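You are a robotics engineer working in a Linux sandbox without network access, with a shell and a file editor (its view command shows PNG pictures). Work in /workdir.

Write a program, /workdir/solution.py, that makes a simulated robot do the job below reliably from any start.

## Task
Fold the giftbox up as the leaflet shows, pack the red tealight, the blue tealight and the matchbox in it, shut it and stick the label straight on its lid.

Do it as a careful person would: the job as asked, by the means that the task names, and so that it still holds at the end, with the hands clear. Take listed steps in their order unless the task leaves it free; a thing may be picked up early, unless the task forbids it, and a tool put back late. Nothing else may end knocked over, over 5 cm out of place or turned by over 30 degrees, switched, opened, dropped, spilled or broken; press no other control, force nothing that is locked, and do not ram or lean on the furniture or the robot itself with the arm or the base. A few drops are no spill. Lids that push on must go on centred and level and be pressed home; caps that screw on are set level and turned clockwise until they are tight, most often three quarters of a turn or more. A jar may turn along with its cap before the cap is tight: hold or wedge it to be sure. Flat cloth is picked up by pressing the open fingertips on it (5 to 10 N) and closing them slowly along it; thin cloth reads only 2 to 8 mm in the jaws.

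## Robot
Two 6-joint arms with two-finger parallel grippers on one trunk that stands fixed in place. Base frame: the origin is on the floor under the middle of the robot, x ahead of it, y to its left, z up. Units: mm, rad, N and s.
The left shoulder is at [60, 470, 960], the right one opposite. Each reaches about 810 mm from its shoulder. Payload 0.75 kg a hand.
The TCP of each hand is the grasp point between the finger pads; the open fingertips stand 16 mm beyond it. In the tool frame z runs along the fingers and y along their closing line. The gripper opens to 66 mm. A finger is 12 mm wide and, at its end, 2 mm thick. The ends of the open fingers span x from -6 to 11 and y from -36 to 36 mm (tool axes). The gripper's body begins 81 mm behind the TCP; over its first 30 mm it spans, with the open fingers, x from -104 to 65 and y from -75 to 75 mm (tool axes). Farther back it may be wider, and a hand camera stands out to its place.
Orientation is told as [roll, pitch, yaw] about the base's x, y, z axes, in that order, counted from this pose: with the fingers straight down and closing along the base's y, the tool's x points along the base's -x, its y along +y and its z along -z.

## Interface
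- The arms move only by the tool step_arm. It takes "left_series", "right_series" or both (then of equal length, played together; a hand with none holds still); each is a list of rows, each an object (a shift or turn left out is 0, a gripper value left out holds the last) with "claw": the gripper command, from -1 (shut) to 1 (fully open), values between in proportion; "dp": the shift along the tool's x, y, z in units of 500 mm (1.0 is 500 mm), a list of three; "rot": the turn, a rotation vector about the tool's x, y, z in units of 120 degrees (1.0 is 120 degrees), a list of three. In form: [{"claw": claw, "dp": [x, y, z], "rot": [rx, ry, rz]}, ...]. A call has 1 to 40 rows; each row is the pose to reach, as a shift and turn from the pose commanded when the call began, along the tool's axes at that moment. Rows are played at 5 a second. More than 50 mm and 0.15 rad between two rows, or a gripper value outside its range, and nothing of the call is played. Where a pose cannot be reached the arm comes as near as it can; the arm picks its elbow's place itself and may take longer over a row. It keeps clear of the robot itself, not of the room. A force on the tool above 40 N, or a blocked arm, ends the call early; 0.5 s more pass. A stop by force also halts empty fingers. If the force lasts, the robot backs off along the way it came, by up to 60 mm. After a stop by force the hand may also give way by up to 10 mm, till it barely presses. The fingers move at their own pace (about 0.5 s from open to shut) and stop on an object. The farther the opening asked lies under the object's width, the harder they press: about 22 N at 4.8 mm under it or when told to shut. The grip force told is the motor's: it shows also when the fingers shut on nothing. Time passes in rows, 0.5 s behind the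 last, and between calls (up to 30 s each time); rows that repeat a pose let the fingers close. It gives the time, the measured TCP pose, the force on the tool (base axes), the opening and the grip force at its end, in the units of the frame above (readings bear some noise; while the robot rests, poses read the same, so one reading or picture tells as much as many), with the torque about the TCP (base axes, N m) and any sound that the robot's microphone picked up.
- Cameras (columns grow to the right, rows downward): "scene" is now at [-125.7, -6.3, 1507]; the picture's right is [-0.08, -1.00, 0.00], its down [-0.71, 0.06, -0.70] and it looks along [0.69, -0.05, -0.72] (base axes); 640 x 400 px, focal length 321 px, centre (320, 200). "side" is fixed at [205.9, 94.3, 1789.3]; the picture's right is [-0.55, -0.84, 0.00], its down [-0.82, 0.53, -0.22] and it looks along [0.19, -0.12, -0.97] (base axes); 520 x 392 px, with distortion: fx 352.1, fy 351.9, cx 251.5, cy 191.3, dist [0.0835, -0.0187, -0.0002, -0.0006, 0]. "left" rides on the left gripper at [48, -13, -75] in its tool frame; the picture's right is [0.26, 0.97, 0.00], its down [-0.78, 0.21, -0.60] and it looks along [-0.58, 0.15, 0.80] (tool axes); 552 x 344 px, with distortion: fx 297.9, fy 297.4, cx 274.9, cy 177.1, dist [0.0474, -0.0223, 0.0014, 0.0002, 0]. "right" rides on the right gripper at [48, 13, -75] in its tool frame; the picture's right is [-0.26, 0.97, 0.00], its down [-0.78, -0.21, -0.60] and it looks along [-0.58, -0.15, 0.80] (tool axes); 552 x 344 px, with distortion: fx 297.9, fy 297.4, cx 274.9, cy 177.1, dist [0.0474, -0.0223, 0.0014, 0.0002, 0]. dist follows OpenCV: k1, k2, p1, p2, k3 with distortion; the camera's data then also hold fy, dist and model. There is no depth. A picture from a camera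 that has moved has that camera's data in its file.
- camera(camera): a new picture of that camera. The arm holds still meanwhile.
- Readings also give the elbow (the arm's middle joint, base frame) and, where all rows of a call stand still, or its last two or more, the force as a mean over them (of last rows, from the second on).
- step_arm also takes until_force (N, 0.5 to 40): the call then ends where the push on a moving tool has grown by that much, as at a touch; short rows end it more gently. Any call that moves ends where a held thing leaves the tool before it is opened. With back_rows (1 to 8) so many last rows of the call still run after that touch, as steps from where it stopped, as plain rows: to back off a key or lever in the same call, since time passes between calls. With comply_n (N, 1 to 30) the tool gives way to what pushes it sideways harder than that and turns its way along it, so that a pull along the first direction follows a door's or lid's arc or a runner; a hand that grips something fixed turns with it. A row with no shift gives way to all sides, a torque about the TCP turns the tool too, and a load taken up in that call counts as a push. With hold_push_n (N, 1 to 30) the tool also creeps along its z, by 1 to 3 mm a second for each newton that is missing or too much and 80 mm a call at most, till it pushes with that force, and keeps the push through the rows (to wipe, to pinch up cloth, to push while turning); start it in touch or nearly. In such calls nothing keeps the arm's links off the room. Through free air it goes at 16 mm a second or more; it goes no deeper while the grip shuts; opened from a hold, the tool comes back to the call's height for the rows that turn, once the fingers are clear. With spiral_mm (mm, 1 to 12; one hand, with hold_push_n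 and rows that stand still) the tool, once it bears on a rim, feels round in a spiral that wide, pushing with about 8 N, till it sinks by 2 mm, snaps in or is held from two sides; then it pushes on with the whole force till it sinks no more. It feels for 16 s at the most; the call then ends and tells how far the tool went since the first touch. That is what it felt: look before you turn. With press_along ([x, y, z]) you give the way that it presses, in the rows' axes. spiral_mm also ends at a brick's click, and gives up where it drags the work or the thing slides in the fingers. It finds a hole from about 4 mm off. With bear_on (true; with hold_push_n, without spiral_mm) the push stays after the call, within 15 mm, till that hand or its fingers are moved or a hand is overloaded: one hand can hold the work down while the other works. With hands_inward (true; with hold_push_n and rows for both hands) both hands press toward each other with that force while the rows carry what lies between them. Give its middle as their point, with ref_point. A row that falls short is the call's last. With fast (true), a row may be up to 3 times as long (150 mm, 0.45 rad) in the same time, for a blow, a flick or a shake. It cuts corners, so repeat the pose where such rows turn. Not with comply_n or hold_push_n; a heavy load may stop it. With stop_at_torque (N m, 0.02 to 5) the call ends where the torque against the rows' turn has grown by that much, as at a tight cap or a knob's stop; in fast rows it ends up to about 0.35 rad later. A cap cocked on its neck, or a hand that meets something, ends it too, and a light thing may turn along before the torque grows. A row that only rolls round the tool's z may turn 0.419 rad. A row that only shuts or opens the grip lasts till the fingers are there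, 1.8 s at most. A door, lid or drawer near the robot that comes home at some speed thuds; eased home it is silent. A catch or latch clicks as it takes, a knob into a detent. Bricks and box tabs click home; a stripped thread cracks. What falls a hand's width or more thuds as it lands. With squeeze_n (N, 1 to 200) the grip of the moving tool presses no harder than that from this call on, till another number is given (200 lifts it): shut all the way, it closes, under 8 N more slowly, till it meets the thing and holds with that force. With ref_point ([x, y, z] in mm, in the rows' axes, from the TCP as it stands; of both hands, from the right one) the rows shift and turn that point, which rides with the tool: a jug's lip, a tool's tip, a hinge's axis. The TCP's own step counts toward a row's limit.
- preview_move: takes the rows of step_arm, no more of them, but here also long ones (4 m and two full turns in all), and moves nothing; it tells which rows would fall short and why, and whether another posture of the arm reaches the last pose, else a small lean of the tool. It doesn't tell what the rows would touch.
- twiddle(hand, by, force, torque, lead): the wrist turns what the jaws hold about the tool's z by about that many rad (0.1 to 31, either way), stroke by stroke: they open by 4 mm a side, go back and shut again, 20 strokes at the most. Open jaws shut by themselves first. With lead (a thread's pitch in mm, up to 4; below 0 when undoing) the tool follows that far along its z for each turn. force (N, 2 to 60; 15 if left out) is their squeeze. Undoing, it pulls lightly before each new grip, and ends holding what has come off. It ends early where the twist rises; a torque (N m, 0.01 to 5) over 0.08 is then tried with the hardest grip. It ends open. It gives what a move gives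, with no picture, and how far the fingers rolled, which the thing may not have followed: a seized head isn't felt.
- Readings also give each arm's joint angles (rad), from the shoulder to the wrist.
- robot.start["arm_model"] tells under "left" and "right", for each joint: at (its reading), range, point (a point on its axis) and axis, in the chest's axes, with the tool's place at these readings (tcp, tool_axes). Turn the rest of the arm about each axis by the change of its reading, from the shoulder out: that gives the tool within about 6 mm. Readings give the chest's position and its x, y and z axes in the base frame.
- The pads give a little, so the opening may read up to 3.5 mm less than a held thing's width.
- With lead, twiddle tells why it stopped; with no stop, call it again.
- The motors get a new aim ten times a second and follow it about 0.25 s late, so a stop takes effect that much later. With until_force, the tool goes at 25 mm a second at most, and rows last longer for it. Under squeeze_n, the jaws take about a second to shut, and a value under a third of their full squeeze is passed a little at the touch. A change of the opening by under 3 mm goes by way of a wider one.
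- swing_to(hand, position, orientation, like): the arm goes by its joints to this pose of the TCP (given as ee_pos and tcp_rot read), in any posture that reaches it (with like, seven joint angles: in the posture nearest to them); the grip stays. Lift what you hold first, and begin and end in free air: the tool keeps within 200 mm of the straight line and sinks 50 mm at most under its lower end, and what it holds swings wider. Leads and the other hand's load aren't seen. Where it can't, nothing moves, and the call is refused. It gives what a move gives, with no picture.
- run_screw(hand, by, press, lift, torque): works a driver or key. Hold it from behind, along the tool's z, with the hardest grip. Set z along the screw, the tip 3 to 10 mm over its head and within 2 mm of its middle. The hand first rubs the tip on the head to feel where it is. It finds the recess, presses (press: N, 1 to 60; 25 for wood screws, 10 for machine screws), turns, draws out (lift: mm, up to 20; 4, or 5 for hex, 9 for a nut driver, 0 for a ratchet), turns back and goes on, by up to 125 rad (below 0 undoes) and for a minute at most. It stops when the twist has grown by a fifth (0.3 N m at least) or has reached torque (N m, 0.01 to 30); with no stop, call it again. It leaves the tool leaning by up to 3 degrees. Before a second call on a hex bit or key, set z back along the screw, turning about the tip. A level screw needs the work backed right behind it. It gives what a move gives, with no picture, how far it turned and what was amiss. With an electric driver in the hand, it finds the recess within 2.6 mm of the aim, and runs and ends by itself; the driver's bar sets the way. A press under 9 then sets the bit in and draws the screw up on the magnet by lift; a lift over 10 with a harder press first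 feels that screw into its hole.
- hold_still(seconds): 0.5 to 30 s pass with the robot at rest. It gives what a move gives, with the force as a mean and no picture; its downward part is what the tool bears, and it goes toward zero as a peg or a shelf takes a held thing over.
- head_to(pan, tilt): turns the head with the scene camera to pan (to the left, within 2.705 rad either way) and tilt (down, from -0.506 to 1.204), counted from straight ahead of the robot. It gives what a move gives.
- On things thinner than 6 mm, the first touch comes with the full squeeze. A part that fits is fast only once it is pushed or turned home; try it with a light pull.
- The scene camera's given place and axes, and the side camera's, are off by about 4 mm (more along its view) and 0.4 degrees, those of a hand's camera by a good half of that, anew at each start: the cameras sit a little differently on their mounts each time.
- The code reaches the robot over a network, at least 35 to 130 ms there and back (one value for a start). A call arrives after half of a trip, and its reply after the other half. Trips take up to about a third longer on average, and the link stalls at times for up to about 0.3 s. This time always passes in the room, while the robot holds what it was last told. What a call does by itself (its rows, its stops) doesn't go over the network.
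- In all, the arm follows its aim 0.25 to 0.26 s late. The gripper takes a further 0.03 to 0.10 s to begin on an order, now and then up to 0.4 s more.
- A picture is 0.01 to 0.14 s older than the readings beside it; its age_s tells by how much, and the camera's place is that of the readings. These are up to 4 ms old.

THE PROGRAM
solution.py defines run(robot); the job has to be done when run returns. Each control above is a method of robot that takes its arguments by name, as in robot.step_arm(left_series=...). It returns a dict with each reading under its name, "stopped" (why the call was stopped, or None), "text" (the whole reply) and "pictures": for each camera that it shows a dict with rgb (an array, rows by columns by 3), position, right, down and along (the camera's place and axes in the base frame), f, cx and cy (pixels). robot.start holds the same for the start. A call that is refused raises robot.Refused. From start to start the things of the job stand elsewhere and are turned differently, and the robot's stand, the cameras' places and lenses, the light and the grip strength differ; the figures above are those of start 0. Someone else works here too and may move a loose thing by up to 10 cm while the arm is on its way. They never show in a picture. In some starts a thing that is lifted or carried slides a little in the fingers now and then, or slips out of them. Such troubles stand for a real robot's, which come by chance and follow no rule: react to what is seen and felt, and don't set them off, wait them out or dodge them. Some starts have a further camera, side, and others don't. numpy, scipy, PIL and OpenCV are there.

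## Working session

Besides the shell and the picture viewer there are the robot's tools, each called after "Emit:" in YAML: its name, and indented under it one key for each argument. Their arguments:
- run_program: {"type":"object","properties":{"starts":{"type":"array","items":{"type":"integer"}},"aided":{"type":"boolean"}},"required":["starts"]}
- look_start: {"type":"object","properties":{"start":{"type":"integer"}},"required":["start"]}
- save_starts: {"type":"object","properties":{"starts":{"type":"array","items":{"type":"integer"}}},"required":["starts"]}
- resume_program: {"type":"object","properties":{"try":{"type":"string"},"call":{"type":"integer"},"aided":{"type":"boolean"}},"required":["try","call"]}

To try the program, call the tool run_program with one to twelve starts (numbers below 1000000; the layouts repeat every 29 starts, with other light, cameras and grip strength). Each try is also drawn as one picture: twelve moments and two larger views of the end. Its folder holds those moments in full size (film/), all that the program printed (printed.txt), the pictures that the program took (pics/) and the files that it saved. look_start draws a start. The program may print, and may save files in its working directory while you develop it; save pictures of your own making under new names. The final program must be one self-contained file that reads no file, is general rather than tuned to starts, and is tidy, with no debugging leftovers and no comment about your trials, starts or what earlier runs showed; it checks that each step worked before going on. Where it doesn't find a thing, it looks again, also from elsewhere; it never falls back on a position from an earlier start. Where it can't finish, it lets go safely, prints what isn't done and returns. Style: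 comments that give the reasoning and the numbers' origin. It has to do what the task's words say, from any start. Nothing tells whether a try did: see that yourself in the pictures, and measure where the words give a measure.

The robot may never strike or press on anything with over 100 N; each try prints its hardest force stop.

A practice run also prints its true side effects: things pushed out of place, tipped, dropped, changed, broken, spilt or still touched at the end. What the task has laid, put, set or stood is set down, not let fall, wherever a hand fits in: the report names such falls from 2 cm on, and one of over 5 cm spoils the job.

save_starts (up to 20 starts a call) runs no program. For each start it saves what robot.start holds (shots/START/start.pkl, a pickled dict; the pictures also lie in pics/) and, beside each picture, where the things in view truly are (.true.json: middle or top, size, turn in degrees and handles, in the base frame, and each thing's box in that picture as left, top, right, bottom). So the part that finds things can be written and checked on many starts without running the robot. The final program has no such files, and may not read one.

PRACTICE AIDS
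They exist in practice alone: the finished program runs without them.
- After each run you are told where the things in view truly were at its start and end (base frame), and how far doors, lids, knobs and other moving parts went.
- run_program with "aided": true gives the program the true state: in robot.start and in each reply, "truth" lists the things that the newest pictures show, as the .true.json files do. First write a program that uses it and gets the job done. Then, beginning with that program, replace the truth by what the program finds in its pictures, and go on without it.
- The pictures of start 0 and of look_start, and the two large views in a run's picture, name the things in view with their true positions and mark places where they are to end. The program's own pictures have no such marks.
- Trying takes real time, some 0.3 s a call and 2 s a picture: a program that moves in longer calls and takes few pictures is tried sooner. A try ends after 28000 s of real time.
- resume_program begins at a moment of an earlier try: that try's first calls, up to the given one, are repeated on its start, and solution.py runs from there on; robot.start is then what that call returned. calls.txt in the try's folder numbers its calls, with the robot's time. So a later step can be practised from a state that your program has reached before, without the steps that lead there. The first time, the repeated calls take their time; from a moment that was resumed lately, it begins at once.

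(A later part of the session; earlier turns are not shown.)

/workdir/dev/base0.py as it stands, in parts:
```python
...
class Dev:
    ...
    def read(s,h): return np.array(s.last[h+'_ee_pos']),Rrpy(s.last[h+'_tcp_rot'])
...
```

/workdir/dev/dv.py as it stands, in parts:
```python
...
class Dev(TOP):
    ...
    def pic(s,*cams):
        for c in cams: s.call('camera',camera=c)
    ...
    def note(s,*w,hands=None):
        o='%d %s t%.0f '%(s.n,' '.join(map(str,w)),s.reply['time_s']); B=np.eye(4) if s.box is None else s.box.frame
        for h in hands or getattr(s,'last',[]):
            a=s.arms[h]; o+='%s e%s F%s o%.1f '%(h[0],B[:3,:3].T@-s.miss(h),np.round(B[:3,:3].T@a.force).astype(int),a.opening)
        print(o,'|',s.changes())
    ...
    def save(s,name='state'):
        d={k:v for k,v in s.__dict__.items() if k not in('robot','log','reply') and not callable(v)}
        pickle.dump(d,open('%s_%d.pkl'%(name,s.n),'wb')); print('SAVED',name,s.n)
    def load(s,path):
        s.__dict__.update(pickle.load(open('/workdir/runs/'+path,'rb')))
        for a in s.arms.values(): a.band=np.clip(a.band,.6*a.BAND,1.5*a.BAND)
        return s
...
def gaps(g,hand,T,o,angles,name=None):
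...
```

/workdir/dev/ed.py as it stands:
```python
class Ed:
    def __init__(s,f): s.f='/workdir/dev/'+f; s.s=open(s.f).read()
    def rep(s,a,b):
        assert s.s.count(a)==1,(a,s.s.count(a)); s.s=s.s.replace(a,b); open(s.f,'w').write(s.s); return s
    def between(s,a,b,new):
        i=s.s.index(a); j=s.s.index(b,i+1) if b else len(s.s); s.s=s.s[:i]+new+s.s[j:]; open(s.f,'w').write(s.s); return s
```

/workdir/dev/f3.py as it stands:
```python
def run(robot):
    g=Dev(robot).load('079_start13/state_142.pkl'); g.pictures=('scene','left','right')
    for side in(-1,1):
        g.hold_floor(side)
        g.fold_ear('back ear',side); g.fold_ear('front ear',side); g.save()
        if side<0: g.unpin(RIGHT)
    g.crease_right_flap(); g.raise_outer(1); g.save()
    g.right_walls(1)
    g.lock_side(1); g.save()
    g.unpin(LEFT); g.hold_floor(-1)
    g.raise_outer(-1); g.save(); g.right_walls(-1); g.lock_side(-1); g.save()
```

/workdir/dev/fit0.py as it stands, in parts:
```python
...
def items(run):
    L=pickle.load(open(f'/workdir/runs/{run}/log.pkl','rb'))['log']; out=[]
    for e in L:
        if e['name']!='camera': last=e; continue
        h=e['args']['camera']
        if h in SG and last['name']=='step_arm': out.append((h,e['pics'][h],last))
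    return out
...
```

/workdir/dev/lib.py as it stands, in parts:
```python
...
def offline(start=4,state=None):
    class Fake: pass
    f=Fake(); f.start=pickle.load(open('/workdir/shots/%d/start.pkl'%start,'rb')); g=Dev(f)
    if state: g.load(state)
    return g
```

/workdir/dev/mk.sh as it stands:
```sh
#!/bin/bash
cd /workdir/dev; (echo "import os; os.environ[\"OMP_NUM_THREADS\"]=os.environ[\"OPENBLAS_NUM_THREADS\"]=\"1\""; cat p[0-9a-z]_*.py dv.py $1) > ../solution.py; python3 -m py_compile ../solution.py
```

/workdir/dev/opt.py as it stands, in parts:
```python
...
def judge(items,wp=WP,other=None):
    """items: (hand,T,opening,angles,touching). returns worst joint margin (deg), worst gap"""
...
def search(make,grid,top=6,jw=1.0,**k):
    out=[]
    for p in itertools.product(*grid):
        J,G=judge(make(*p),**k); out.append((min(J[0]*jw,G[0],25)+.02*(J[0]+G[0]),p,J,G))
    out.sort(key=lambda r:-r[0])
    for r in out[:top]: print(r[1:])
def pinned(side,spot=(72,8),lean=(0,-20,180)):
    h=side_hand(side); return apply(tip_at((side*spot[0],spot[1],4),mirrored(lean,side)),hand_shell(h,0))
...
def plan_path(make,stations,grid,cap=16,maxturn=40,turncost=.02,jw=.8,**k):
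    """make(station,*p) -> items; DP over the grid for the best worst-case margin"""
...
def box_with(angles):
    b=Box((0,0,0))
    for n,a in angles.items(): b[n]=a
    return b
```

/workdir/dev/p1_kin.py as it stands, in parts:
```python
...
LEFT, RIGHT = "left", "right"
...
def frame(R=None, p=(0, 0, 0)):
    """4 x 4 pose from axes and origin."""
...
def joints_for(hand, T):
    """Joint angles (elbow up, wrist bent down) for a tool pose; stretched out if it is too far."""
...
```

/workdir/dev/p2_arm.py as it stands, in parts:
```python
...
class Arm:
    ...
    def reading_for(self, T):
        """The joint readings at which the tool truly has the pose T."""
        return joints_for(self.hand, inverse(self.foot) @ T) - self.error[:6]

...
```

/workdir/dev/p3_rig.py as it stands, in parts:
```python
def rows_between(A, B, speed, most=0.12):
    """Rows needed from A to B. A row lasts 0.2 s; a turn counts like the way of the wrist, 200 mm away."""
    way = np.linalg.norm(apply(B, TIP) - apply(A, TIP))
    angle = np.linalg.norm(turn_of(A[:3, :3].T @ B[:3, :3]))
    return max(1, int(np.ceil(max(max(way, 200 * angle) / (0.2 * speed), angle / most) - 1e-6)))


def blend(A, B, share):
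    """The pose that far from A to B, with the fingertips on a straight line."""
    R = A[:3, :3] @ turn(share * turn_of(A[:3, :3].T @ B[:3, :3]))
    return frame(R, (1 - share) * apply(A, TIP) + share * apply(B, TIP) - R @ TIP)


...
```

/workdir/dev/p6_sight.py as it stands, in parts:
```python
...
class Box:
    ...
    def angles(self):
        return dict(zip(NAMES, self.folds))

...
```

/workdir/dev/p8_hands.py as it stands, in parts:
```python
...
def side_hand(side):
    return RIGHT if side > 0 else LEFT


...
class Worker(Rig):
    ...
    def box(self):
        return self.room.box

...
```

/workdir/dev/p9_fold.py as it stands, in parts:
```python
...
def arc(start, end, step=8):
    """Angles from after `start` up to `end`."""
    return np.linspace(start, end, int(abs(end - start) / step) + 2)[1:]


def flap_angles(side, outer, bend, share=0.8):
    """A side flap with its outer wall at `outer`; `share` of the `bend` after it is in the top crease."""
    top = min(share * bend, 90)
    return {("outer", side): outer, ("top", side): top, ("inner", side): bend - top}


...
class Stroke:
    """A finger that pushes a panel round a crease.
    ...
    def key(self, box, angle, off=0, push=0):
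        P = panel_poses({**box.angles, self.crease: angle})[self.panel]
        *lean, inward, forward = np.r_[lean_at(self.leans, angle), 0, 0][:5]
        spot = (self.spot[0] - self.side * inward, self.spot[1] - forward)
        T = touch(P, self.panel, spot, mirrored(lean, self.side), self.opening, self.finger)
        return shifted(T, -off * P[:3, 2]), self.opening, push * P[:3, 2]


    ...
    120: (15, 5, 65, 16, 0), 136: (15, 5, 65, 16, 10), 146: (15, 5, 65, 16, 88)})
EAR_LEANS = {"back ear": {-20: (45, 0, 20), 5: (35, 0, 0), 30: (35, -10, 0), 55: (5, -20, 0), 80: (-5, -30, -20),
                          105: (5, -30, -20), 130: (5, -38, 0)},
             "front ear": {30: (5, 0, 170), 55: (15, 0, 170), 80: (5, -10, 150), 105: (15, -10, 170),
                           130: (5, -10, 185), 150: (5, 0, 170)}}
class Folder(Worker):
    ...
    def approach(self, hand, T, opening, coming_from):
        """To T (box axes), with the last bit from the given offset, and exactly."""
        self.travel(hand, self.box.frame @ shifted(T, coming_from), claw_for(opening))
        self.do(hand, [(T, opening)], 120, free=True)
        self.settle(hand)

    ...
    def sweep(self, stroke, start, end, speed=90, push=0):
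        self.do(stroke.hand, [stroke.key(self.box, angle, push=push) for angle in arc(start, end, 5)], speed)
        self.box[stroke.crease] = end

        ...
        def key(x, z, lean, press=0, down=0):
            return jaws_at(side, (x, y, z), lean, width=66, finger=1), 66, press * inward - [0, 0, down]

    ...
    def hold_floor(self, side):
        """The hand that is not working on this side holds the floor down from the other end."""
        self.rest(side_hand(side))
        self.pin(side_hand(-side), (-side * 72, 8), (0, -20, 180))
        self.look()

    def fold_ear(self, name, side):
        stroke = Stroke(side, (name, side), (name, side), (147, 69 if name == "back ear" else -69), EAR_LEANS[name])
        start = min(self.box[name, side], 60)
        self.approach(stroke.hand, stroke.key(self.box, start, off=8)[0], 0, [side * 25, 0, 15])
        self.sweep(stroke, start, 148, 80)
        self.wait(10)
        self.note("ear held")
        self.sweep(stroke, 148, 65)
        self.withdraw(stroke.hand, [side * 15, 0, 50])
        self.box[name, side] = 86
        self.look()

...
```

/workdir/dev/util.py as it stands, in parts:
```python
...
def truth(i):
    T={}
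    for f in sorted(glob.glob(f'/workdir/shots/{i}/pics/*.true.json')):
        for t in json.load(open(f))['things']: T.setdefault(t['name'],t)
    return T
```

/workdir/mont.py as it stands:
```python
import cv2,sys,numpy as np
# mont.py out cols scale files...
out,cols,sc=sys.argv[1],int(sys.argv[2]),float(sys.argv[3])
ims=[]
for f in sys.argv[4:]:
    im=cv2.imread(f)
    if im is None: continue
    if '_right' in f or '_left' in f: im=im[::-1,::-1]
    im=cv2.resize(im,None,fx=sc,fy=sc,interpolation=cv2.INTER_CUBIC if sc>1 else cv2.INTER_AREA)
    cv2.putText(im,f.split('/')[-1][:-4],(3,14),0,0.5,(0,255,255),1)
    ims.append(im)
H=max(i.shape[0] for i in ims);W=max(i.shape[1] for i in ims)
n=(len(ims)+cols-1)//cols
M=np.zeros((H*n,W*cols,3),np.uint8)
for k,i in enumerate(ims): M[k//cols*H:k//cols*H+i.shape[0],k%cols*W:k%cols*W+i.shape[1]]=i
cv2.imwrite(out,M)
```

View /workdir/runs/080_start13/film.png

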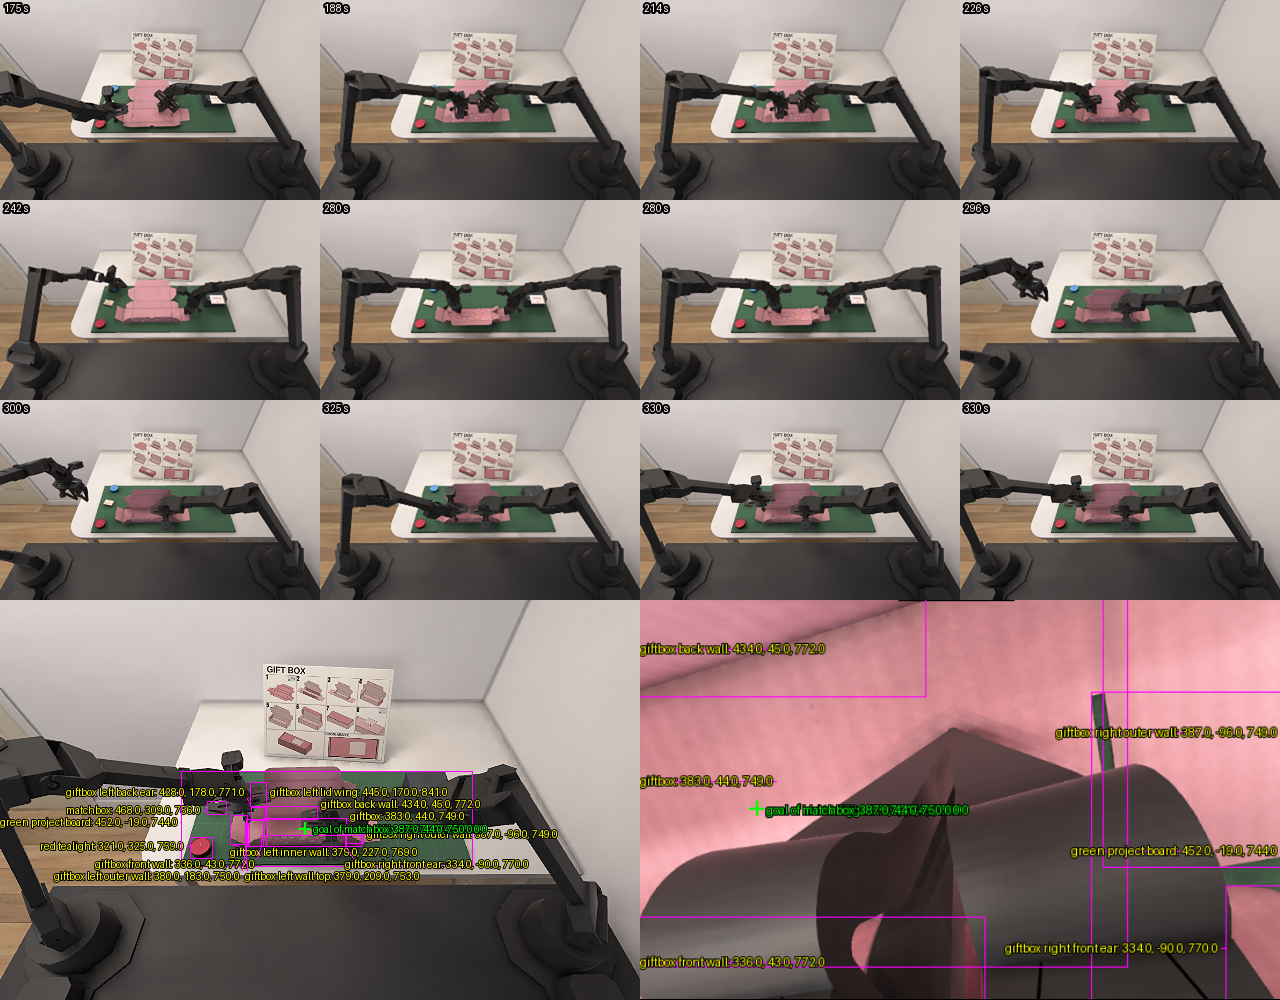

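```bash
cd /workdir/dev; cat > f4.py <<'E'
def run(robot):
    g=Dev(robot).load('079_start13/state_142.pkl'); g.pictures=('scene','left','right')
    side=-1; name='back ear'
    g.hold_floor(side); g.save()
    print({k:round(v) for k,v in g.box.angles.items()}, g.truth['Lbear']['now'], g.truth['Lbear']['n'])
    stroke = Stroke(side, (name, side), (name, side), (147, 69), EAR_LEANS[name])
    start=g.box[name,side]
    g.approach(stroke.hand, stroke.key(g.box, start, off=8)[0], 0, [side * 25, 0, 15]); g.pic('left'); g.note('at')
    a=start
    for b in (0,15,30,45,60):
        g.sweep(stroke,a,b,80); a=b; g.pic('left'); g.note(b)
E
./mk.sh f4.py
```

```text
(no output)
```

Emit:
resume_program:
  try: "079_start13"
  call: 142
  aided: true

```text
start 13: the program ran to its end; ended at 315 s after 25 calls; force stops 0; side effects: giftbox is still touched; giftbox lid is still touched; giftbox flap is still touched; picture: runs/081_start13/film.png
truly, at the start (base frame, mm): giftbox middle [386.0, -19.0, 749.0], turned -90.0 degrees; red tealight middle [321.0, 325.0, 759.0], turned -3.0 degrees; giftbox inside top [390.0, -19.0, 750.0], turned -90.0 degrees; blue tealight middle [585.0, 296.0, 759.0], turned 100.0 degrees; matchbox middle [468.0, 309.0, 756.0], turned -104.0 degrees; label middle [441.0, -324.0, 823.0], turned -90.0 degrees; giftbox front wall middle [317.0, -19.0, 749.0], turned to 0.0 degrees (shut 90.0, open 0.0); giftbox right front ear middle [319.0, -152.0, 749.0], turned to -0.0 degrees (shut 90.0, open 0.0); giftbox right outer wall middle [387.0, -159.0, 749.0], turned to 0.0 degrees (shut 90.0, open 0.0); giftbox left inner wall middle [386.0, 171.0, 749.0], turned to -0.0 degrees (shut 90.0, open 0.0); giftbox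 right wall top middle [387.0, -185.0, 749.0], turned to -0.0 degrees (shut 90.0, open 0.0); giftbox left wall top middle [386.0, 146.0, 749.0], turned to -0.0 degrees (shut 90.0, open 0.0); giftbox right inner wall middle [387.0, -210.0, 749.0], turned to -0.0 degrees (shut 90.0, open 0.0); giftbox left outer wall middle [386.0, 120.0, 749.0], turned to 0.0 degrees (shut 90.0, open 0.0); giftbox back wall middle [456.0, -19.0, 749.0], turned to -0.0 degrees (shut 90.0, open 0.0); giftbox right back ear middle [454.0, -152.0, 749.0], turned to 0.0 degrees (shut 90.0, open 0.0)
truly, at the end (base frame, mm): giftbox middle [383.0, 44.0, 749.0], turned -89.0 degrees; red tealight middle [321.0, 325.0, 759.0], turned -3.0 degrees; giftbox inside top [387.0, 44.0, 750.0], turned -89.0 degrees; blue tealight middle [585.0, 296.0, 759.0], turned 100.0 degrees; matchbox middle [468.0, 309.0, 756.0], turned -104.0 degrees; label middle [441.0, -324.0, 823.0], turned -90.0 degrees; giftbox left back ear middle [427.0, 178.0, 771.0], turned to 6.5 degrees (shut 90.0, open 0.0); giftbox left lid wing middle [433.0, 170.0, 842.0], turned to 1.2 degrees (shut 90.0, open 0.0); giftbox left inner wall middle [379.0, 228.0, 769.0], turned to 7.3 degrees (shut 90.0, open 0.0); giftbox right outer wall middle [387.0, -95.0, 749.0], turned to 0.1 degrees (shut 90.0, open 0.0); green project board middle [452.0, -19.0, 744.0], turned -90.0 degrees; giftbox left wall top middle [379.0, 209.0, 753.0], turned to 31.8 degrees (shut 90.0, open 0.0); giftbox right front ear middle [334.0, -89.0, 770.0], turned to -16.7 degrees (shut 90.0, open 0.0); giftbox right back ear middle [440.0, -87.0, 770.0], turned to -13.1 degrees (shut 90.0, open 0.0); giftbox left outer wall middle [380.0, 183.0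, 750.0], turned to 2.8 degrees (shut 90.0, open 0.0); giftbox front wall middle [336.0, 43.0, 772.0], turned to 86.5 degrees (shut 90.0, open 0.0)
truly, parts that move: giftbox front wall turns from 90 (shut) to 0 (open) degrees: 0 at the start, 0 to 86.5 on the way, 86.5 at the end; giftbox right front ear turns from 90 (shut) to 0 (open) degrees: -0 at the start, -16.7 to -0 on the way, -16.7 at the end; giftbox right outer wall turns from 90 (shut) to 0 (open) degrees: 0 at the start, 0 to 0.1 on the way, 0.1 at the end; giftbox left inner wall turns from 90 (shut) to 0 (open) degrees: -0 at the start, -0 to 7.3 on the way, 7.3 at the end; giftbox right wall top turns from 90 (shut) to 0 (open) degrees: -0 at the start, -0.5 to -0 on the way, -0.5 at the end; giftbox left wall top turns from 90 (shut) to 0 (open) degrees: -0 at the start, -0 to 31.8 on the way, 31.8 at the end; giftbox right inner wall turns from 90 (shut) to 0 (open) degrees: -0 at the start, -0 to 0.7 on the way, 0.7 at the end; giftbox left outer wall turns from 90 (shut) to 0 (open) degrees: 0 at the start, 0 to 3.4 on the way, 2.8 at the end
151 look: hold_floor t300 r e[-0.2  0.   1.5] F[ 4 -2 22] o0.1  | b 91, f 86
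SAVED state 151
{'floor': 0, 'front': 86, 'back': 91, 'lid': 2, 'tuck': 0, ('outer', -1): 3, ('top', -1): 33, ('inner', -1): 8, ('front ear', -1): -17, ('back ear', -1): 0, ('wing', -1): 0, ('outer', 1): 0, ('top', 1): 0, ('inner', 1): 1, ('front ear', 1): -17, ('back ear', 1): -13, ('wing', 1): 0} -27.6 136
157 at t307 l e[-0.4 -0.8  1.1] F[-2 -4  2] o0.0  | Lbear -13
159 0 t308 l e[-1.   0.1  1.3] F[ 2  5 -3] o0.0  | Lbear -4
161 15 t309 l e[-1.3  2.5  1.3] F[ 2  4 -3] o0.0  | Lbear 4, b 95
163 30 t310 l e[-1.5  2.7  1.3] F[ 1  4 -3] o0.0  | Lbear 20, Lout 1
165 45 t313 l e[-6.4  8.1  4. ] F[-6  0  0] o0.0  | 
167 60 t315 l e[-30.   33.5  15.6] F[-22  -1  19] o0.0  | Lbear 6, Lout 3
```

```bash
cd /workdir/dev; cat > t.py <<'E'
exec(open('lib.py').read())
g=offline(13,'081_start13/state_151.pkl')
side=-1; name='back ear'
stroke = Stroke(side, (name, side), (name, side), (147, 69), EAR_LEANS[name])
a=g.arms[LEFT]
for ang in range(0,150,10):
    T=g.box.frame@stroke.key(g.box,ang)[0]
    G=gaps(g,LEFT,T,0,{**g.box.angles,(name,side):ang},name=[(name,side)])
    print(ang,np.degrees(a.reading_for(T)).round(0),np.degrees(joints_for(LEFT,T)).round(0),{k:round(float(v)) for k,v in G.items() if v<15})
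for n in(165,167):
    d=pickle.load(open('/workdir/runs/081_start13/view_%d.pkl'%(n),'rb')); print(np.degrees(d['arms'][LEFT].q).round(0), np.degrees(a.reading_for(d['arms'][LEFT].goal)).round(0))
print(np.degrees(a.error[:6]))
E
python3 t.py; cd ..; ls runs/081_start13/pics; python3 mont.py pics/a.png 3 0.7 $(ls runs/081_start13/pics/*left.png | tail -5) runs/081_start13/film/11*
```

```text
0 [ 21.  33. 107.  62.  40. -28.] [ 21.  33. 109.  61.  40. -30.] {('inner', -1): 12, 'strain': 10}
10 [ 22.  31. 110.  62.  37. -24.] [ 23.  31. 112.  61.  36. -26.] {('inner', -1): 14, ('wing', -1): 14, 'strain': 10}
20 [ 23.  29. 115.  69.  32. -31.] [ 24.  29. 116.  68.  31. -33.] {('inner', -1): 13, ('wing', -1): 14, 'strain': 10}
30 [ 25.  28. 119.  79.  27. -41.] [ 26.  27. 120.  78.  26. -43.] {('inner', -1): 13, ('wing', -1): 13, 'strain': 10}
40 [ 32.  25. 118.  46.  16.  -4.] [ 33.  25. 119.  44.  15.  -6.] {'lid': 7, 'tuck': 6, ('wing', -1): 0, 'strain': 6}
50 [ 40.  25. 115.  -8.  19.  52.] [ 41.  25. 116. -12.  19.  53.] {'lid': 9, 'tuck': 12, ('wing', -1): 6, 'strain': 9}
60 [ 45.  27. 113. -30.  27.  80.] [ 46.  26. 114. -33.  26.  80.] {'lid': 13, ('wing', -1): 15, 'strain': 10}
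70 [ 49.  28. 113. -41.  31. 100.] [ 50.  27. 113. -44.  31. 100.] {'lid': 13, 'strain': 10}
80 [ 53.  29. 111. -48.  36. 117.] [ 54.  29. 112. -51.  36. 117.] {'lid': 15, 'strain': 10}
90 [ 52.  28. 113. -50.  32. 119.] [ 54.  28. 114. -53.  32. 119.] {('outer', -1): 15, 'strain': 10}
100 [ 52.  28. 114. -52.  28. 122.] [ 53.  28. 115. -55.  27. 123.] {'strain': 10}
110 [ 53.  28. 115. -58.  26. 125.] [ 54.  28. 115. -61.  26. 125.] {'floor': 15, 'tuck': 10, 'strain': 10}
120 [ 54.  29. 115. -66.  28. 125.] [ 55.  29. 115. -69.  28. 125.] {'front': 14, 'tuck': 2, ('front ear', -1): 15, 'strain': 10}
130 [ 56.  30. 114. -72.  30. 125.] [ 57.  30. 115. -75.  30. 125.] {'floor': 14, 'front': 13, 'tuck': 3, ('front ear', -1): 14, 'strain': 10}
140 [ 56.  31. 113. -71.  30. 123.] [ 57.  31. 114. -74.  30. 123.] {'tuck': 0, 'strain': 10}
[ 35.  24. 117.  16.  16.  27.] [ 36.  25. 117.  16.  16.  27.]
[ 39.  25. 112. -29.  27.  81.] [ 45.  27. 113. -30.  27.  80.]
[ 0.4 -0.   0.2 -2.7 -0.2 -1.1]
175_right.json
175_right.png
182_scene.json
182_scene.png
183_left.json
183_left.png
184_right.json
184_right.png
190_left.json
190_left.png
192_left.json
192_left.png
194_left.json
194_left.png
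196_left.json
196_left.png
198_left.json
198_left.png
200_left.json
200_left.png
```

View /workdir/pics/a.png

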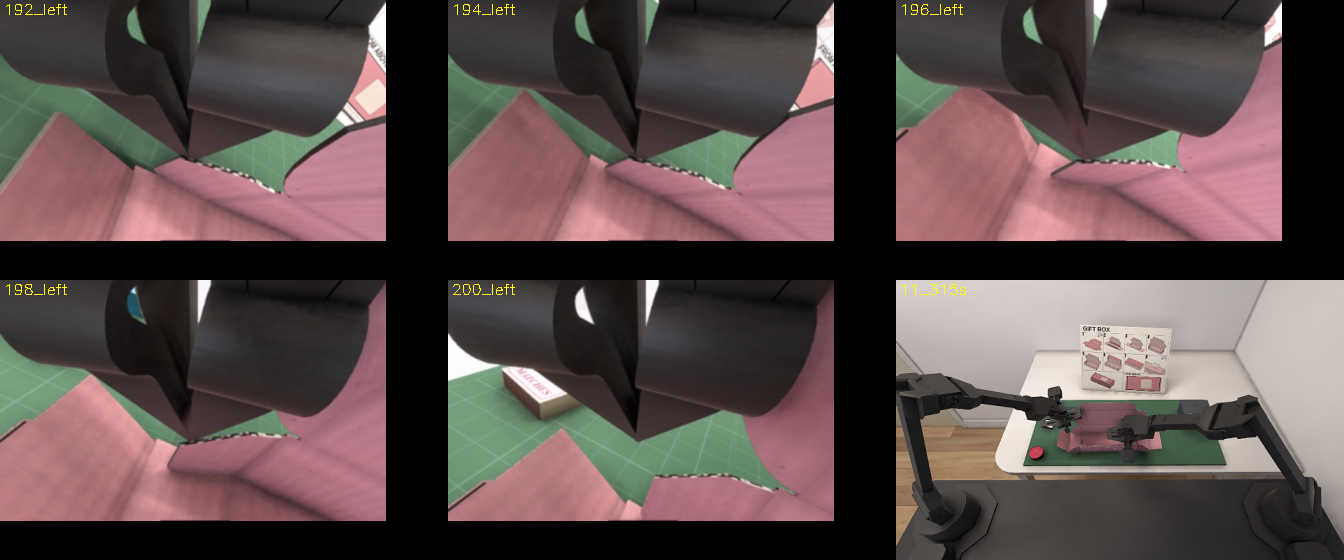

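```bash
cd /workdir/dev; cat > t.py <<'E'
exec(open('opt.py').read())
import time; t0=time.time()
def make(st,lx,ly,sp):
    ang=round(st); out=[]
    for side in(1,):
        for wall in ((95,) if ang<=40 else (90,) if ang<=70 else (87,) if ang<=100 else (85,)):
            A={'front':86,'back':wall,'lid':2,('front ear',side):-10,('back ear',side):ang-5,**flap_angles(side,3,41)}
            s=Stroke(side,('back ear',side),('back ear',side),(147,69),{0:(lx,ly,sp)})
            b=box_with({**A,'back':min(wall,91)})
            out.append((side_hand(side),s.key(b,ang)[0],0,A,[('back ear',side)]))
    return out
WP2=((385,-61),(385,77),(385,-77),(385,61))
plan_path(make,[-20,0,15,30,40,50,60,60.1,70,70.1,80,90,105,120,135,150],[(-10,-2,6,14,22,30,38,46),(-34,-26,-18,-10,-2,6),(-40,-20,0,20,40)],maxturn=24,turncost=.05,other=pinned(-1),wp=((385,-77),(385,77)))
print(time.time()-t0)
E
python3 t.py
```

```text
  -20 (38, 6, 0) (23, 'hi2') (17, "('wing', 1)")
  0 (38, 6, 0) (26, 'hi2') (13, "('inner', 1)")
  15 (38, 6, 0) (27, 'hi2') (12, "('inner', 1)")
  30 (38, 6, 0) (28, 'hi2') (12, "('inner', 1)")
  40 (38, -2, 0) (25, 'sing') (13, "('inner', 1)")
  50 (38, -10, 0) (15, 'sing') (10, "('wing', 1)")
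  60 (38, -10, 0) (14, 'sing') (11, "('wing', 1)")
  60.1 (38, -10, 0) (14, 'sing') (11, "('wing', 1)")
  70 (22, -10, 0) (15, 'sing') (8, "('wing', 1)")
  70.1 (6, -18, 0) (16, 'sing') (11, 'tuck')
  80 (-2, -26, -20) (22, 'sing') (15, 'lid')
  90 (-2, -34, -20) (23, 'sing') (17, "('front ear', 1)")
  105 (-2, -34, -20) (24, 'sing') (16, "('front ear', 1)")
  120 (6, -34, -20) (15, 'sing') (15, "('front ear', 1)")
  135 (6, -34, -40) (16, 'sing') (14, 'front')
  150 (6, -34, -40) (16, 'sing') (10, 'tuck')
4.475714921951294
```

```bash
cd /workdir/dev; cat >> opt.py <<'E'
def check_stroke(stroke,angs,state,touching,other=None,wp=((385,-77),(385,77)),box=None):
    """dense check; state(angle)->angles"""
    keys=[(a,stroke.key(box_with(box or state(a)),a)[0]) for a in angs]; o=[]
    for (a,A),(b,B) in zip(keys,keys[1:]):
        n=rows_between(A,B,60); r=[judge([(stroke.hand,blend(A,B,t),stroke.opening,state(a+(b-a)*t),touching)],wp=wp,other=other) for t in np.arange(1,n+1)/n]
        J=min(x[0] for x in r); G=min(x[1] for x in r); o.append('%d:%d%s/%d%s'%(b,J[0],J[1][:3] if J[0]<15 else '',G[0],G[1][2:7] if G[0]<12 else ''))
    print(' '.join(o))
E
cat > t.py <<'E'
exec(open('opt.py').read())
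side=1
def st(ang):
    wall=np.interp(ang,[40,70,100,140],[95,91,87,85])
    return {'front':86,'back':wall,'lid':2,('front ear',side):-10,('back ear',side):ang-5,**flap_angles(side,3,41)}
for L in({30:(38,6,0),55:(39,-8,0),72:(38,-8,0),78:(20,-10,0),83:(5,-20,0),92:(-2,-32,-20),120:(4,-34,-20),135:(6,-34,-40)},
  {30:(38,6,0),55:(39,-8,0),72:(36,-8,0),80:(20,-8,0),88:(3,-18,-5),98:(-2,-32,-20),120:(4,-34,-25),135:(6,-34,-40)}):
    s=Stroke(side,('back ear',side),('back ear',side),(147,69),L)
    check_stroke(s,np.arange(-20,151,5),st,[('back ear',side)],pinned(-1),box={'back':91})
def st(ang): return {'front':np.interp(ang,[40,100],[90,83]),'back':82,'lid':2,('front ear',side):ang-5,('back ear',side):88,**flap_angles(side,3,41)}
s=Stroke(side,('front ear',side),('front ear',side),(147,-69),EAR_LEANS['front ear'])
check_stroke(s,np.arange(-20,151,5),st,[('front ear',side)],pinned(-1),box={'front':87})
E
python3 t.py
```

```text
-15:24/18 -10:24/16 -5:25/14 0:26/13 5:26/12 10:26/12 15:27/12 20:27/12 25:27/12 30:28/12 35:29/13 40:28/13 45:25/12 50:21/10wing' 55:17/8wing' 60:17/7wing' 65:17/7wing' 70:16/7wing' 75:15/6wing' 80:11sin/10wing' 85:12sin/4ck 90:17/6ck 95:21/15 100:21/14 105:20/13 110:19/12 115:19/12 120:18/11ont 125:17/10ont 130:16/10ont 135:16/10ont 140:16/12 145:16/13 150:16/13
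-15:24/18 -10:24/16 -5:25/14 0:26/13 5:26/12 10:26/12 15:27/12 20:27/12 25:27/12 30:28/12 35:29/13 40:28/13 45:25/12 50:21/10wing' 55:17/8wing' 60:17/6wing' 65:16/6wing' 70:16/6wing' 75:16/6wing' 80:17/7wing' 85:15/11wing' 90:17/3ck 95:19/4ck 100:21/12 105:21/12 110:20/12 115:19/11front 120:18/9ont 125:17/9ont 130:16/10ont 135:16/10ont 140:16/12 145:16/13 150:16/13
-15:28/19 -10:28/19 -5:28/18 0:29/18 5:29/18 10:29/18 15:29/18 20:30/18 25:30/18 30:31/19 35:29/19 40:28/19 45:27/18 50:24/19 55:20/18 60:24/18 65:24/19 70:23/19 75:23/19 80:23/18 85:21/18 90:19/16 95:17/14 100:16/13 105:14sin/14 110:15/14 115:17/13 120:19/13 125:21/13 130:24/13 135:26/15 140:25/16 145:24/14 150:22/12
```

```bash
cd /workdir/dev; cat > t.py <<'E'
exec(open('opt.py').read())
side=1
def st(ang):
    wall=np.interp(ang,[40,70,100,140],[95,91,87,85])
    return {'front':86,'back':wall,'lid':2,('front ear',side):-10,('back ear',side):ang-5,**flap_angles(side,3,41)}
for L in({30:(38,4,0),50:(40,-12,0),65:(40,-13,0),70:(24,-11,-10),75:(6,-22,-15),85:(-2,-32,-20),120:(4,-34,-20),135:(6,-34,-40)},
{30:(38,4,0),50:(40,-12,15),65:(40,-13,15),70:(24,-11,15),75:(6,-22,0),85:(-2,-32,-20),120:(4,-34,-20),135:(6,-34,-40)},
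{30:(38,4,0),50:(42,-12,-15),65:(42,-13,-25),70:(24,-11,-30),75:(6,-22,-30),85:(-2,-32,-30),120:(4,-34,-30),135:(6,-34,-40)},):
    s=Stroke(side,('back ear',side),('back ear',side),(147,69),L)
    check_stroke(s,np.arange(30,101,2.5),st,[('back ear',side)],pinned(-1),box={'back':91})
E
python3 t.py
```

```text
32:29/12 35:28/13 37:26/12 40:23/12 42:21/12 45:18/12 47:16/11inner 50:14sin/11inner 52:14sin/10wing' 55:13sin/10wing' 57:13sin/11wing' 60:13sin/12 62:13sin/13 65:12sin/13 67:10sin/7wing' 70:12sin/1ck 72:8sin/1d 75:8sin/6d 77:14sin/13 80:16/15 82:19/15 85:22/15 87:22/15 90:21/15 92:21/14 95:21/14 97:20/14 100:20/13
32:29/12 35:28/12 37:26/11inner 40:23/10inner 42:21/10inner 45:18/8wing' 47:16/9inner 50:14sin/9inner 52:14sin/9inner 55:13sin/9inner 57:13sin/10inner 60:13sin/10inner 62:12sin/11inner 65:12sin/12 67:10sin/14 70:12sin/10wing' 72:8sin/11wing' 75:8sin/9ck 77:13sin/10ck 80:15/12 82:18/15 85:20/15 87:22/15 90:21/15 92:21/14 95:21/14 97:20/14 100:20/13
32:29/12 35:28/12 37:26/11inner 40:23/10inner 42:21/10inner 45:19/9inner 47:17/8inner 50:16/8inner 52:15/8inner 55:15/8inner 57:15/7inner 60:15/8inner 62:14sin/8inner 65:14sin/7inner 67:10sin/9wing' 70:12sin/3d 72:8sin/-1d 75:8sin/-4ck 77:14sin/3d 80:16/7d 82:19/10d 85:22/14 87:22/14 90:21/13 92:21/13 95:21/12 97:20/11front 100:20/11front
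```

```bash
cd /workdir/dev; python3 - <<'E'
from ed import Ed
e=Ed('p9_fold.py')
e.between('EAR_LEANS =','             "front ear"','''EAR_LEANS = {"back ear": {30: (38, 4, 5), 50: (40, -11, 12), 64: (40, -12, 18), 70: (24, -9, 20), 76: (6, -20, 10),
                          86: (-2, -32, -15), 120: (4, -34, -20), 135: (6, -34, -40)},
''')
e.rep('for angle in arc(start, end, 5)], speed)','for angle in arc(start, end, 3)], speed)')
E
cat > t.py <<'E'
exec(open('opt.py').read())
side=1
def st(ang):
    wall=np.interp(ang,[40,70,100,140],[95,91,87,85])
    return {'front':86,'back':wall,'lid':2,('front ear',side):-10,('back ear',side):ang-5,**flap_angles(side,3,41)}
s=Stroke(side,('back ear',side),('back ear',side),(147,69),EAR_LEANS['back ear'])
check_stroke(s,np.arange(30,101,3),st,[('back ear',side)],pinned(-1),box={'back':91})
E
python3 t.py; python3 - <<'E'
import sys; sys.path.insert(0,'/workdir/dev')
from ed import Ed
e=Ed('p9_fold.py')
e.rep('for angle in arc(start, end, 3)], speed)','for angle in arc(start, end, 5)], speed)')
e.rep('''        start = min(self.box[name, side], 60)
''','''        start = min(self.box[name, side], 60) - 8
''')
E
sed -i "s/g.pictures=('scene','left','right')/g.pictures=('scene','left','right'); g.box['back ear',-1]=-13/" f3.py; ./mk.sh f3.py
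```

```text
33:30/11inner 36:28/11inner 39:25/10inner 42:22/10inner 45:19/8wing' 48:16/8wing' 51:15/9inner 54:14sin/10inner 57:14sin/10inner 60:14sin/11inner 63:13sin/11inner 66:12sin/14 69:13sin/9wing' 72:12sin/10wing' 75:10sin/0ck 78:13sin/-2ck 81:15/-1ck 84:18/4ck 87:21/11ck 90:22/13 93:21/13 96:21/14 99:20/14
```

Emit:
resume_program:
  try: "079_start13"
  call: 142
  aided: true

```text
start 13: the program ran to its end; ended at 336 s after 22 calls; force stops 0; side effects: giftbox is still touched; picture: runs/082_start13/film.png
truly, at the start (base frame, mm): giftbox middle [386.0, -19.0, 749.0], turned -90.0 degrees; red tealight middle [321.0, 325.0, 759.0], turned -3.0 degrees; giftbox inside top [390.0, -19.0, 750.0], turned -90.0 degrees; blue tealight middle [585.0, 296.0, 759.0], turned 100.0 degrees; matchbox middle [468.0, 309.0, 756.0], turned -104.0 degrees; label middle [441.0, -324.0, 823.0], turned -90.0 degrees; giftbox front wall middle [317.0, -19.0, 749.0], turned to 0.0 degrees (shut 90.0, open 0.0); giftbox right front ear middle [319.0, -152.0, 749.0], turned to -0.0 degrees (shut 90.0, open 0.0); giftbox right outer wall middle [387.0, -159.0, 749.0], turned to 0.0 degrees (shut 90.0, open 0.0); giftbox left inner wall middle [386.0, 171.0, 749.0], turned to -0.0 degrees (shut 90.0, open 0.0); giftbox right wall top middle [387.0, -185.0, 749.0], turned to -0.0 degrees (shut 90.0, open 0.0); giftbox left wall top middle [386.0, 146.0, 749.0], turned to -0.0 degrees (shut 90.0, open 0.0); giftbox right inner wall middle [387.0, -210.0, 749.0], turned to -0.0 degrees (shut 90.0, open 0.0); giftbox left outer wall middle [386.0, 120.0, 749.0], turned to 0.0 degrees (shut 90.0, open 0.0); giftbox back wall middle [456.0, -19.0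, 749.0], turned to -0.0 degrees (shut 90.0, open 0.0); giftbox right back ear middle [454.0, -152.0, 749.0], turned to 0.0 degrees (shut 90.0, open 0.0)
truly, at the end (base frame, mm): giftbox middle [397.0, 38.0, 749.0], turned -95.0 degrees; red tealight middle [322.0, 325.0, 759.0], turned -3.0 degrees; giftbox inside top [401.0, 38.0, 750.0], turned -95.0 degrees; blue tealight middle [586.0, 296.0, 759.0], turned 100.0 degrees; matchbox middle [469.0, 309.0, 756.0], turned -104.0 degrees; label middle [441.0, -324.0, 823.0], turned -90.0 degrees; giftbox left lid wing middle [452.0, 158.0, 842.0], turned to 0.2 degrees (shut 90.0, open 0.0); green project board middle [452.0, -19.0, 744.0], turned -90.0 degrees; giftbox right outer wall middle [386.0, -101.0, 749.0], turned to 0.1 degrees (shut 90.0, open 0.0); giftbox left inner wall middle [411.0, 221.0, 770.0], turned to 7.3 degrees (shut 90.0, open 0.0); giftbox right front ear middle [333.0, -89.0, 770.0], turned to -16.6 degrees (shut 90.0, open 0.0); giftbox right back ear middle [436.0, -98.0, 771.0], turned to -13.1 degrees (shut 90.0, open 0.0); giftbox left front ear middle [354.0, 174.0, 770.0], turned to -16.6 degrees (shut 90.0, open 0.0); giftbox front wall middle [349.0, 42.0, 772.0], turned to 84.9 degrees (shut 90.0, open 0.0); giftbox back wall middle [443.0, 34.0, 773.0], turned to 90.0 degrees (shut 90.0, open 0.0); giftbox left wall top middle [410.0, 202.0, 753.0], turned to 31.7 degrees (shut 90.0, open 0.0)
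truly, parts that move: giftbox front wall turns from 90 (shut) to 0 (open) degrees: 0 at the start, 0 to 86.5 on the way, 84.9 at the end; giftbox right front ear turns from 90 (shut) to 0 (open) degrees: -0 at the start, -16.7 to -0 on the way, -16.6 at the end; giftbox right outer wall turns from 90 (shut) to 0 (open) degrees: 0 at the start, 0 to 0.1 on the way, 0.1 at the end; giftbox left inner wall turns from 90 (shut) to 0 (open) degrees: -0 at the start, -0 to 7.3 on the way, 7.3 at the end; giftbox right wall top turns from 90 (shut) to 0 (open) degrees: -0 at the start, -0.5 to -0 on the way, -0.4 at the end; giftbox left wall top turns from 90 (shut) to 0 (open) degrees: -0 at the start, -0 to 31.8 on the way, 31.7 at the end; giftbox right inner wall turns from 90 (shut) to 0 (open) degrees: -0 at the start, -0 to 0.7 on the way, 0.7 at the end; giftbox left outer wall turns from 90 (shut) to 0 (open) degrees: 0 at the start, 0 to 3.4 on the way, 3.3 at the end
152 look: hold_floor t300 r e[0.4 0.2 1.5] F[ 2 -3 22] o0.1  | b 91, f 86
159 ear held t328 l e[-24.6  11.7  -2.2] F[-19 -10  12] o0.2  | Lbear 95, box off [ 6.3 13.9 -6. ] t0
164 look: fold_ear t336 l e[ 1.3 -0.1  2.3] F[ 2  3 -3] o0.2  | Lbear 55, box off [ 6.3 13.9 -6. ] t0, f 85
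BAD {('back ear', -1): 55}
SAVED state 164
```

```bash
cd /workdir/dev; cat > t.py <<'E'
exec(open('opt.py').read())
def make(st,lx,ly,sp):
    ang=round(st); side=1
    A={'front':88,'back':92,'lid':2,('front ear',side):-10,('back ear',side):ang-5,**flap_angles(side,3,41)}
    s=Stroke(side,('back ear',side),('back ear',side),(147,69),{0:(lx,ly,sp)})
    return [(side_hand(side),s.key(box_with(A),ang)[0],0,A,[('back ear',side)])]
k=dict(other=pinned(-1),wp=((385,-77),(385,77)))
G=[(-10,-2,6,14,22,30,38,46),(-42,-34,-26,-18,-10,-2,6),(-60,-40,-20,0,20,40,60,80,100,120,140,160,180,200)]
for a in(40,70,100,125,148):
    print(a); search(lambda *p:make(a,*p),G,top=5,jw=.8,**k)
plan_path(make,[-20,0,15,30,40,50,60,60.1,70,70.1,70.2,80,90,105,120,135,150],G,maxturn=24,turncost=.03,**k)
E
python3 t.py
```

```text
40
((6, -42, 160), (20, 'sing', 0, (385, -77)), (15, "('outer', 1)", 0))
((6, -42, 180), (20, 'sing', 0, (385, -77)), (15, "('outer', 1)", 0))
((6, -42, 120), (20, 'sing', 0, (385, -77)), (14, "('front ear', 1)", 0))
((6, -42, 0), (19, 'sing', 0, (385, -77)), (14, "('front ear', 1)", 0))
((6, -42, 80), (19, 'sing', 0, (385, -77)), (14, "('wing', 1)", 0))
70
((-2, -34, -20), (21, 'sing', 0, (385, -77)), (15, "('outer', 1)", 0))
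((-2, -34, 160), (21, 'sing', 0, (385, -77)), (15, "('front ear', 1)", 0))
((-10, -34, 160), (24, 'hi2', 0, (385, 77)), (14, "('front ear', 1)", 0))
((-10, -34, -20), (25, 'hi2', 0, (385, 77)), (13, 'lid', 0))
((-2, -42, -20), (21, 'hi6', 0, (385, -77)), (13, "('front ear', 1)", 0))
100
((46, -10, 20), (18, 'sing', 0, (385, 77)), (12, "('inner', 1)", 0))
((46, -2, 200), (25, 'sing', 0, (385, 77)), (11, "('inner', 1)", 0))
((-2, -34, -20), (24, 'sing', 0, (385, -77)), (11, "('front ear', 1)", 0))
((38, -10, 20), (13, 'sing', 0, (385, 77)), (11, "('wing', 1)", 0))
((46, -10, 180), (18, 'sing', 0, (385, 77)), (10, "('inner', 1)", 0))
125
((6, -34, -20), (16, 'sing', 0, (385, -77)), (10, "('front ear', 1)", 0))
((-2, -34, 180), (23, 'hi2', 0, (385, 77)), (9, 'front', 0))
((6, -34, 180), (16, 'sing', 0, (385, -77)), (9, 'front', 0))
((6, -34, 100), (16, 'sing', 0, (385, -77)), (8, 'tuck', 0))
((-2, -34, -40), (23, 'hi2', 0, (385, 77)), (7, 'front', 0))
148
((14, -42, 100), (19, 'sing', 0, (385, -77)), (8, 'front', 0))
((6, -34, 160), (16, 'sing', 0, (385, -77)), (8, 'front', 0))
((6, -34, 180), (16, 'sing', 0, (385, -77)), (7, "('wing', 1)", 0))
((14, -42, 0), (11, 'hi6', 0, (385, -77)), (7, 'tuck', 0))
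((14, -34, 180), (9, 'sing', 0, (385, -77)), (7, "('wing', 1)", 0))
  -20 (38, 6, 0) (23, 'hi2') (17, "('wing', 1)")
  0 (38, 6, 0) (26, 'hi2') (13, "('inner', 1)")
  15 (38, 6, 0) (27, 'hi2') (12, "('inner', 1)")
  30 (30, -10, -20) (16, 'sing') (10, "('wing', 1)")
  40 (22, -18, -20) (5, 'sing') (7, "('wing', 1)")
  50 (6, -34, -20) (11, 'sing') (9, 'lid')
  60 (-2, -42, -20) (21, 'hi6') (14, "('outer', 1)")
  60.1 (-2, -42, -20) (21, 'hi6') (14, "('outer', 1)")
  70 (-2, -34, -20) (21, 'sing') (15, "('outer', 1)")
  70.1 (-2, -34, -20) (21, 'sing') (15, "('outer', 1)")
  70.2 (-2, -34, -20) (21, 'sing') (15, "('outer', 1)")
  80 (-2, -34, -20) (22, 'sing') (16, "('outer', 1)")
  90 (-2, -34, -20) (23, 'sing') (13, "('front ear', 1)")
  105 (6, -26, -20) (13, 'sing') (11, 'lid')
  120 (6, -34, -20) (15, 'sing') (10, "('front ear', 1)")
  135 (14, -34, -20) (8, 'sing') (10, "('front ear', 1)")
  150 (14, -34, -20) (8, 'sing') (11, 'tuck')
```

```bash
cd /workdir/dev; cat > t.py <<'E'
exec(open('opt.py').read())
side=1
def state(ang,w=82): return {'front':88,'back':w+3*(ang<50),'lid':2,('front ear',side):-10,('back ear',side):ang-5,**flap_angles(side,3,41)}
def make(st,lx,ly,sp):
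    ang=round(st); A=state(ang)
    s=Stroke(side,('back ear',side),('back ear',side),(147,69),{0:(lx,ly,sp)})
    return [(side_hand(side),s.key(box_with({'back':80}),ang)[0],0,A,[('back ear',side)])]
k=dict(other=pinned(-1),wp=((385,-77),(385,77)))
G=[(-10,-2,6,14,22,30,38,46),(-34,-28,-22,-16,-10,-2,6,14),(-40,-20,0,20,40)]
plan_path(make,[-20,0,15,30,40,50,60,60.1,70,70.1,80,90,105,120,135,150],G,maxturn=20,turncost=.05,**k)
old={0: (38, 15, 1), 35: (40, -8, 2), 70: (17, -11, 2), 105: (5, -21, -19), 142: (7, -31, -29)}
s=Stroke(side,('back ear',side),('back ear',side),(147,69),old)
check_stroke(s,np.arange(-20,151,8),state,[('back ear',side)],pinned(-1),box={'back':80})
E
python3 t.py
```

```text
  -20 (38, 14, 0) (17, 'hi2') (16, "('wing', 1)")
  0 (38, 14, 0) (20, 'hi2') (16, "('inner', 1)")
  15 (38, 14, 0) (22, 'hi2') (13, "('inner', 1)")
  30 (38, 6, 0) (27, 'hi2') (14, "('inner', 1)")
  40 (38, -2, 0) (26, 'sing') (12, "('wing', 1)")
  50 (38, -10, 0) (16, 'sing') (16, "('inner', 1)")
  60 (46, -2, 0) (28, 'sing') (14, "('inner', 1)")
  60.1 (46, -2, 0) (28, 'sing') (14, "('inner', 1)")
  70 (46, -10, 0) (20, 'sing') (15, "('inner', 1)")
  70.1 (46, -10, 0) (20, 'sing') (15, "('inner', 1)")
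  80 (46, -10, 0) (19, 'sing') (18, "('inner', 1)")
  90 (46, -10, 0) (19, 'sing') (18, "('inner', 1)")
  105 (46, -10, 0) (18, 'sing') (13, "('inner', 1)")
  120 (30, -10, 0) (16, 'sing') (16, "('wing', 1)")
  135 (30, -10, 0) (16, 'sing') (12, "('wing', 1)")
  150 (30, -16, 0) (9, 'sing') (12, "('wing', 1)")
-12:18/17 -4:19/16 4:22/14 12:23/11inner 20:27/11inner 28:25/10inner 36:19/11inner 44:17/8wing' 52:17/7wing' 60:16/13 68:15/16 76:15/20 84:14sin/20 92:14sin/17 100:15/15 108:16/14 116:16/14 124:15/15 132:14sin/16 140:14sin/14 148:14sin/12
```

```bash
cd /workdir/dev; cat > t.py <<'E'
exec(open('opt.py').read())
side=1
def state(ang,w=82): return {'front':88,'back':w+3*(ang<50),'lid':2,('front ear',side):-10,('back ear',side):ang-5,**flap_angles(side,3,41)}
for L in({15:(38,14,0), 35:(40,2,0), 52:(42,-9,0), 100:(45,-10,0), 120:(32,-12,0), 135:(22,-14,-10),150:(8,-28,-25)},{15:(38,14,0), 35:(40,2,0), 52:(42,-9,0), 100:(45,-10,0), 120:(32,-12,0), 150:(28,-15,0)},
 {15:(38,14,0), 35:(40,2,0), 52:(42,-9,0), 70:(36,-10,0), 90:(15,-12,-5),110:(5,-22,-20), 145:(7,-31,-29)}):
  s=Stroke(side,('back ear',side),('back ear',side),(147,69),L)
  for w in(80,85): check_stroke(s,np.arange(-20,151,10),lambda a:state(a,w),[('back ear',side)],pinned(-1),box={'back':w})
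E
python3 t.py
```

```text
-10:19/16 0:20/16 10:21/13 20:24/13 30:26/12 40:28/13 50:20/13 60:18/16 70:18/19 80:18/21 90:18/20 100:18/16 110:13sin/17 120:12sin/20 130:11sin/18 140:7sin/12 150:6sin/12
-10:19/18 0:21/15 10:22/13 20:24/12 30:26/12 40:27/12 50:20/12 60:18/14 70:18/17 80:18/18 90:18/18 100:18/14 110:12sin/15 120:11sin/16 130:10sin/14 140:6sin/9ck 150:6sin/8ck
-10:19/16 0:20/16 10:21/13 20:24/13 30:26/12 40:28/13 50:20/13 60:18/16 70:18/19 80:18/21 90:18/20 100:18/16 110:13sin/17 120:12sin/20 130:12sin/19 140:11sin/15 150:9sin/10ck
-10:19/18 0:21/15 10:22/13 20:24/12 30:26/12 40:27/12 50:20/12 60:18/14 70:18/17 80:18/18 90:18/18 100:18/14 110:12sin/15 120:11sin/16 130:12sin/14 140:11sin/12 150:9sin/9wing'
-10:19/16 0:20/16 10:21/13 20:24/13 30:26/12 40:28/13 50:20/13 60:16/19 70:14sin/21 80:14sin/21 90:13sin/18 100:14sin/16 110:15/15 120:16/15 130:15/16 140:14sin/14 150:14sin/12
-10:19/18 0:21/15 10:22/13 20:24/12 30:26/12 40:27/12 50:20/12 60:16/16 70:14sin/16 80:13sin/16 90:13sin/17 100:14sin/14 110:14sin/11ck 120:15/11ck 130:14sin/12 140:14sin/13 150:14sin/12
```

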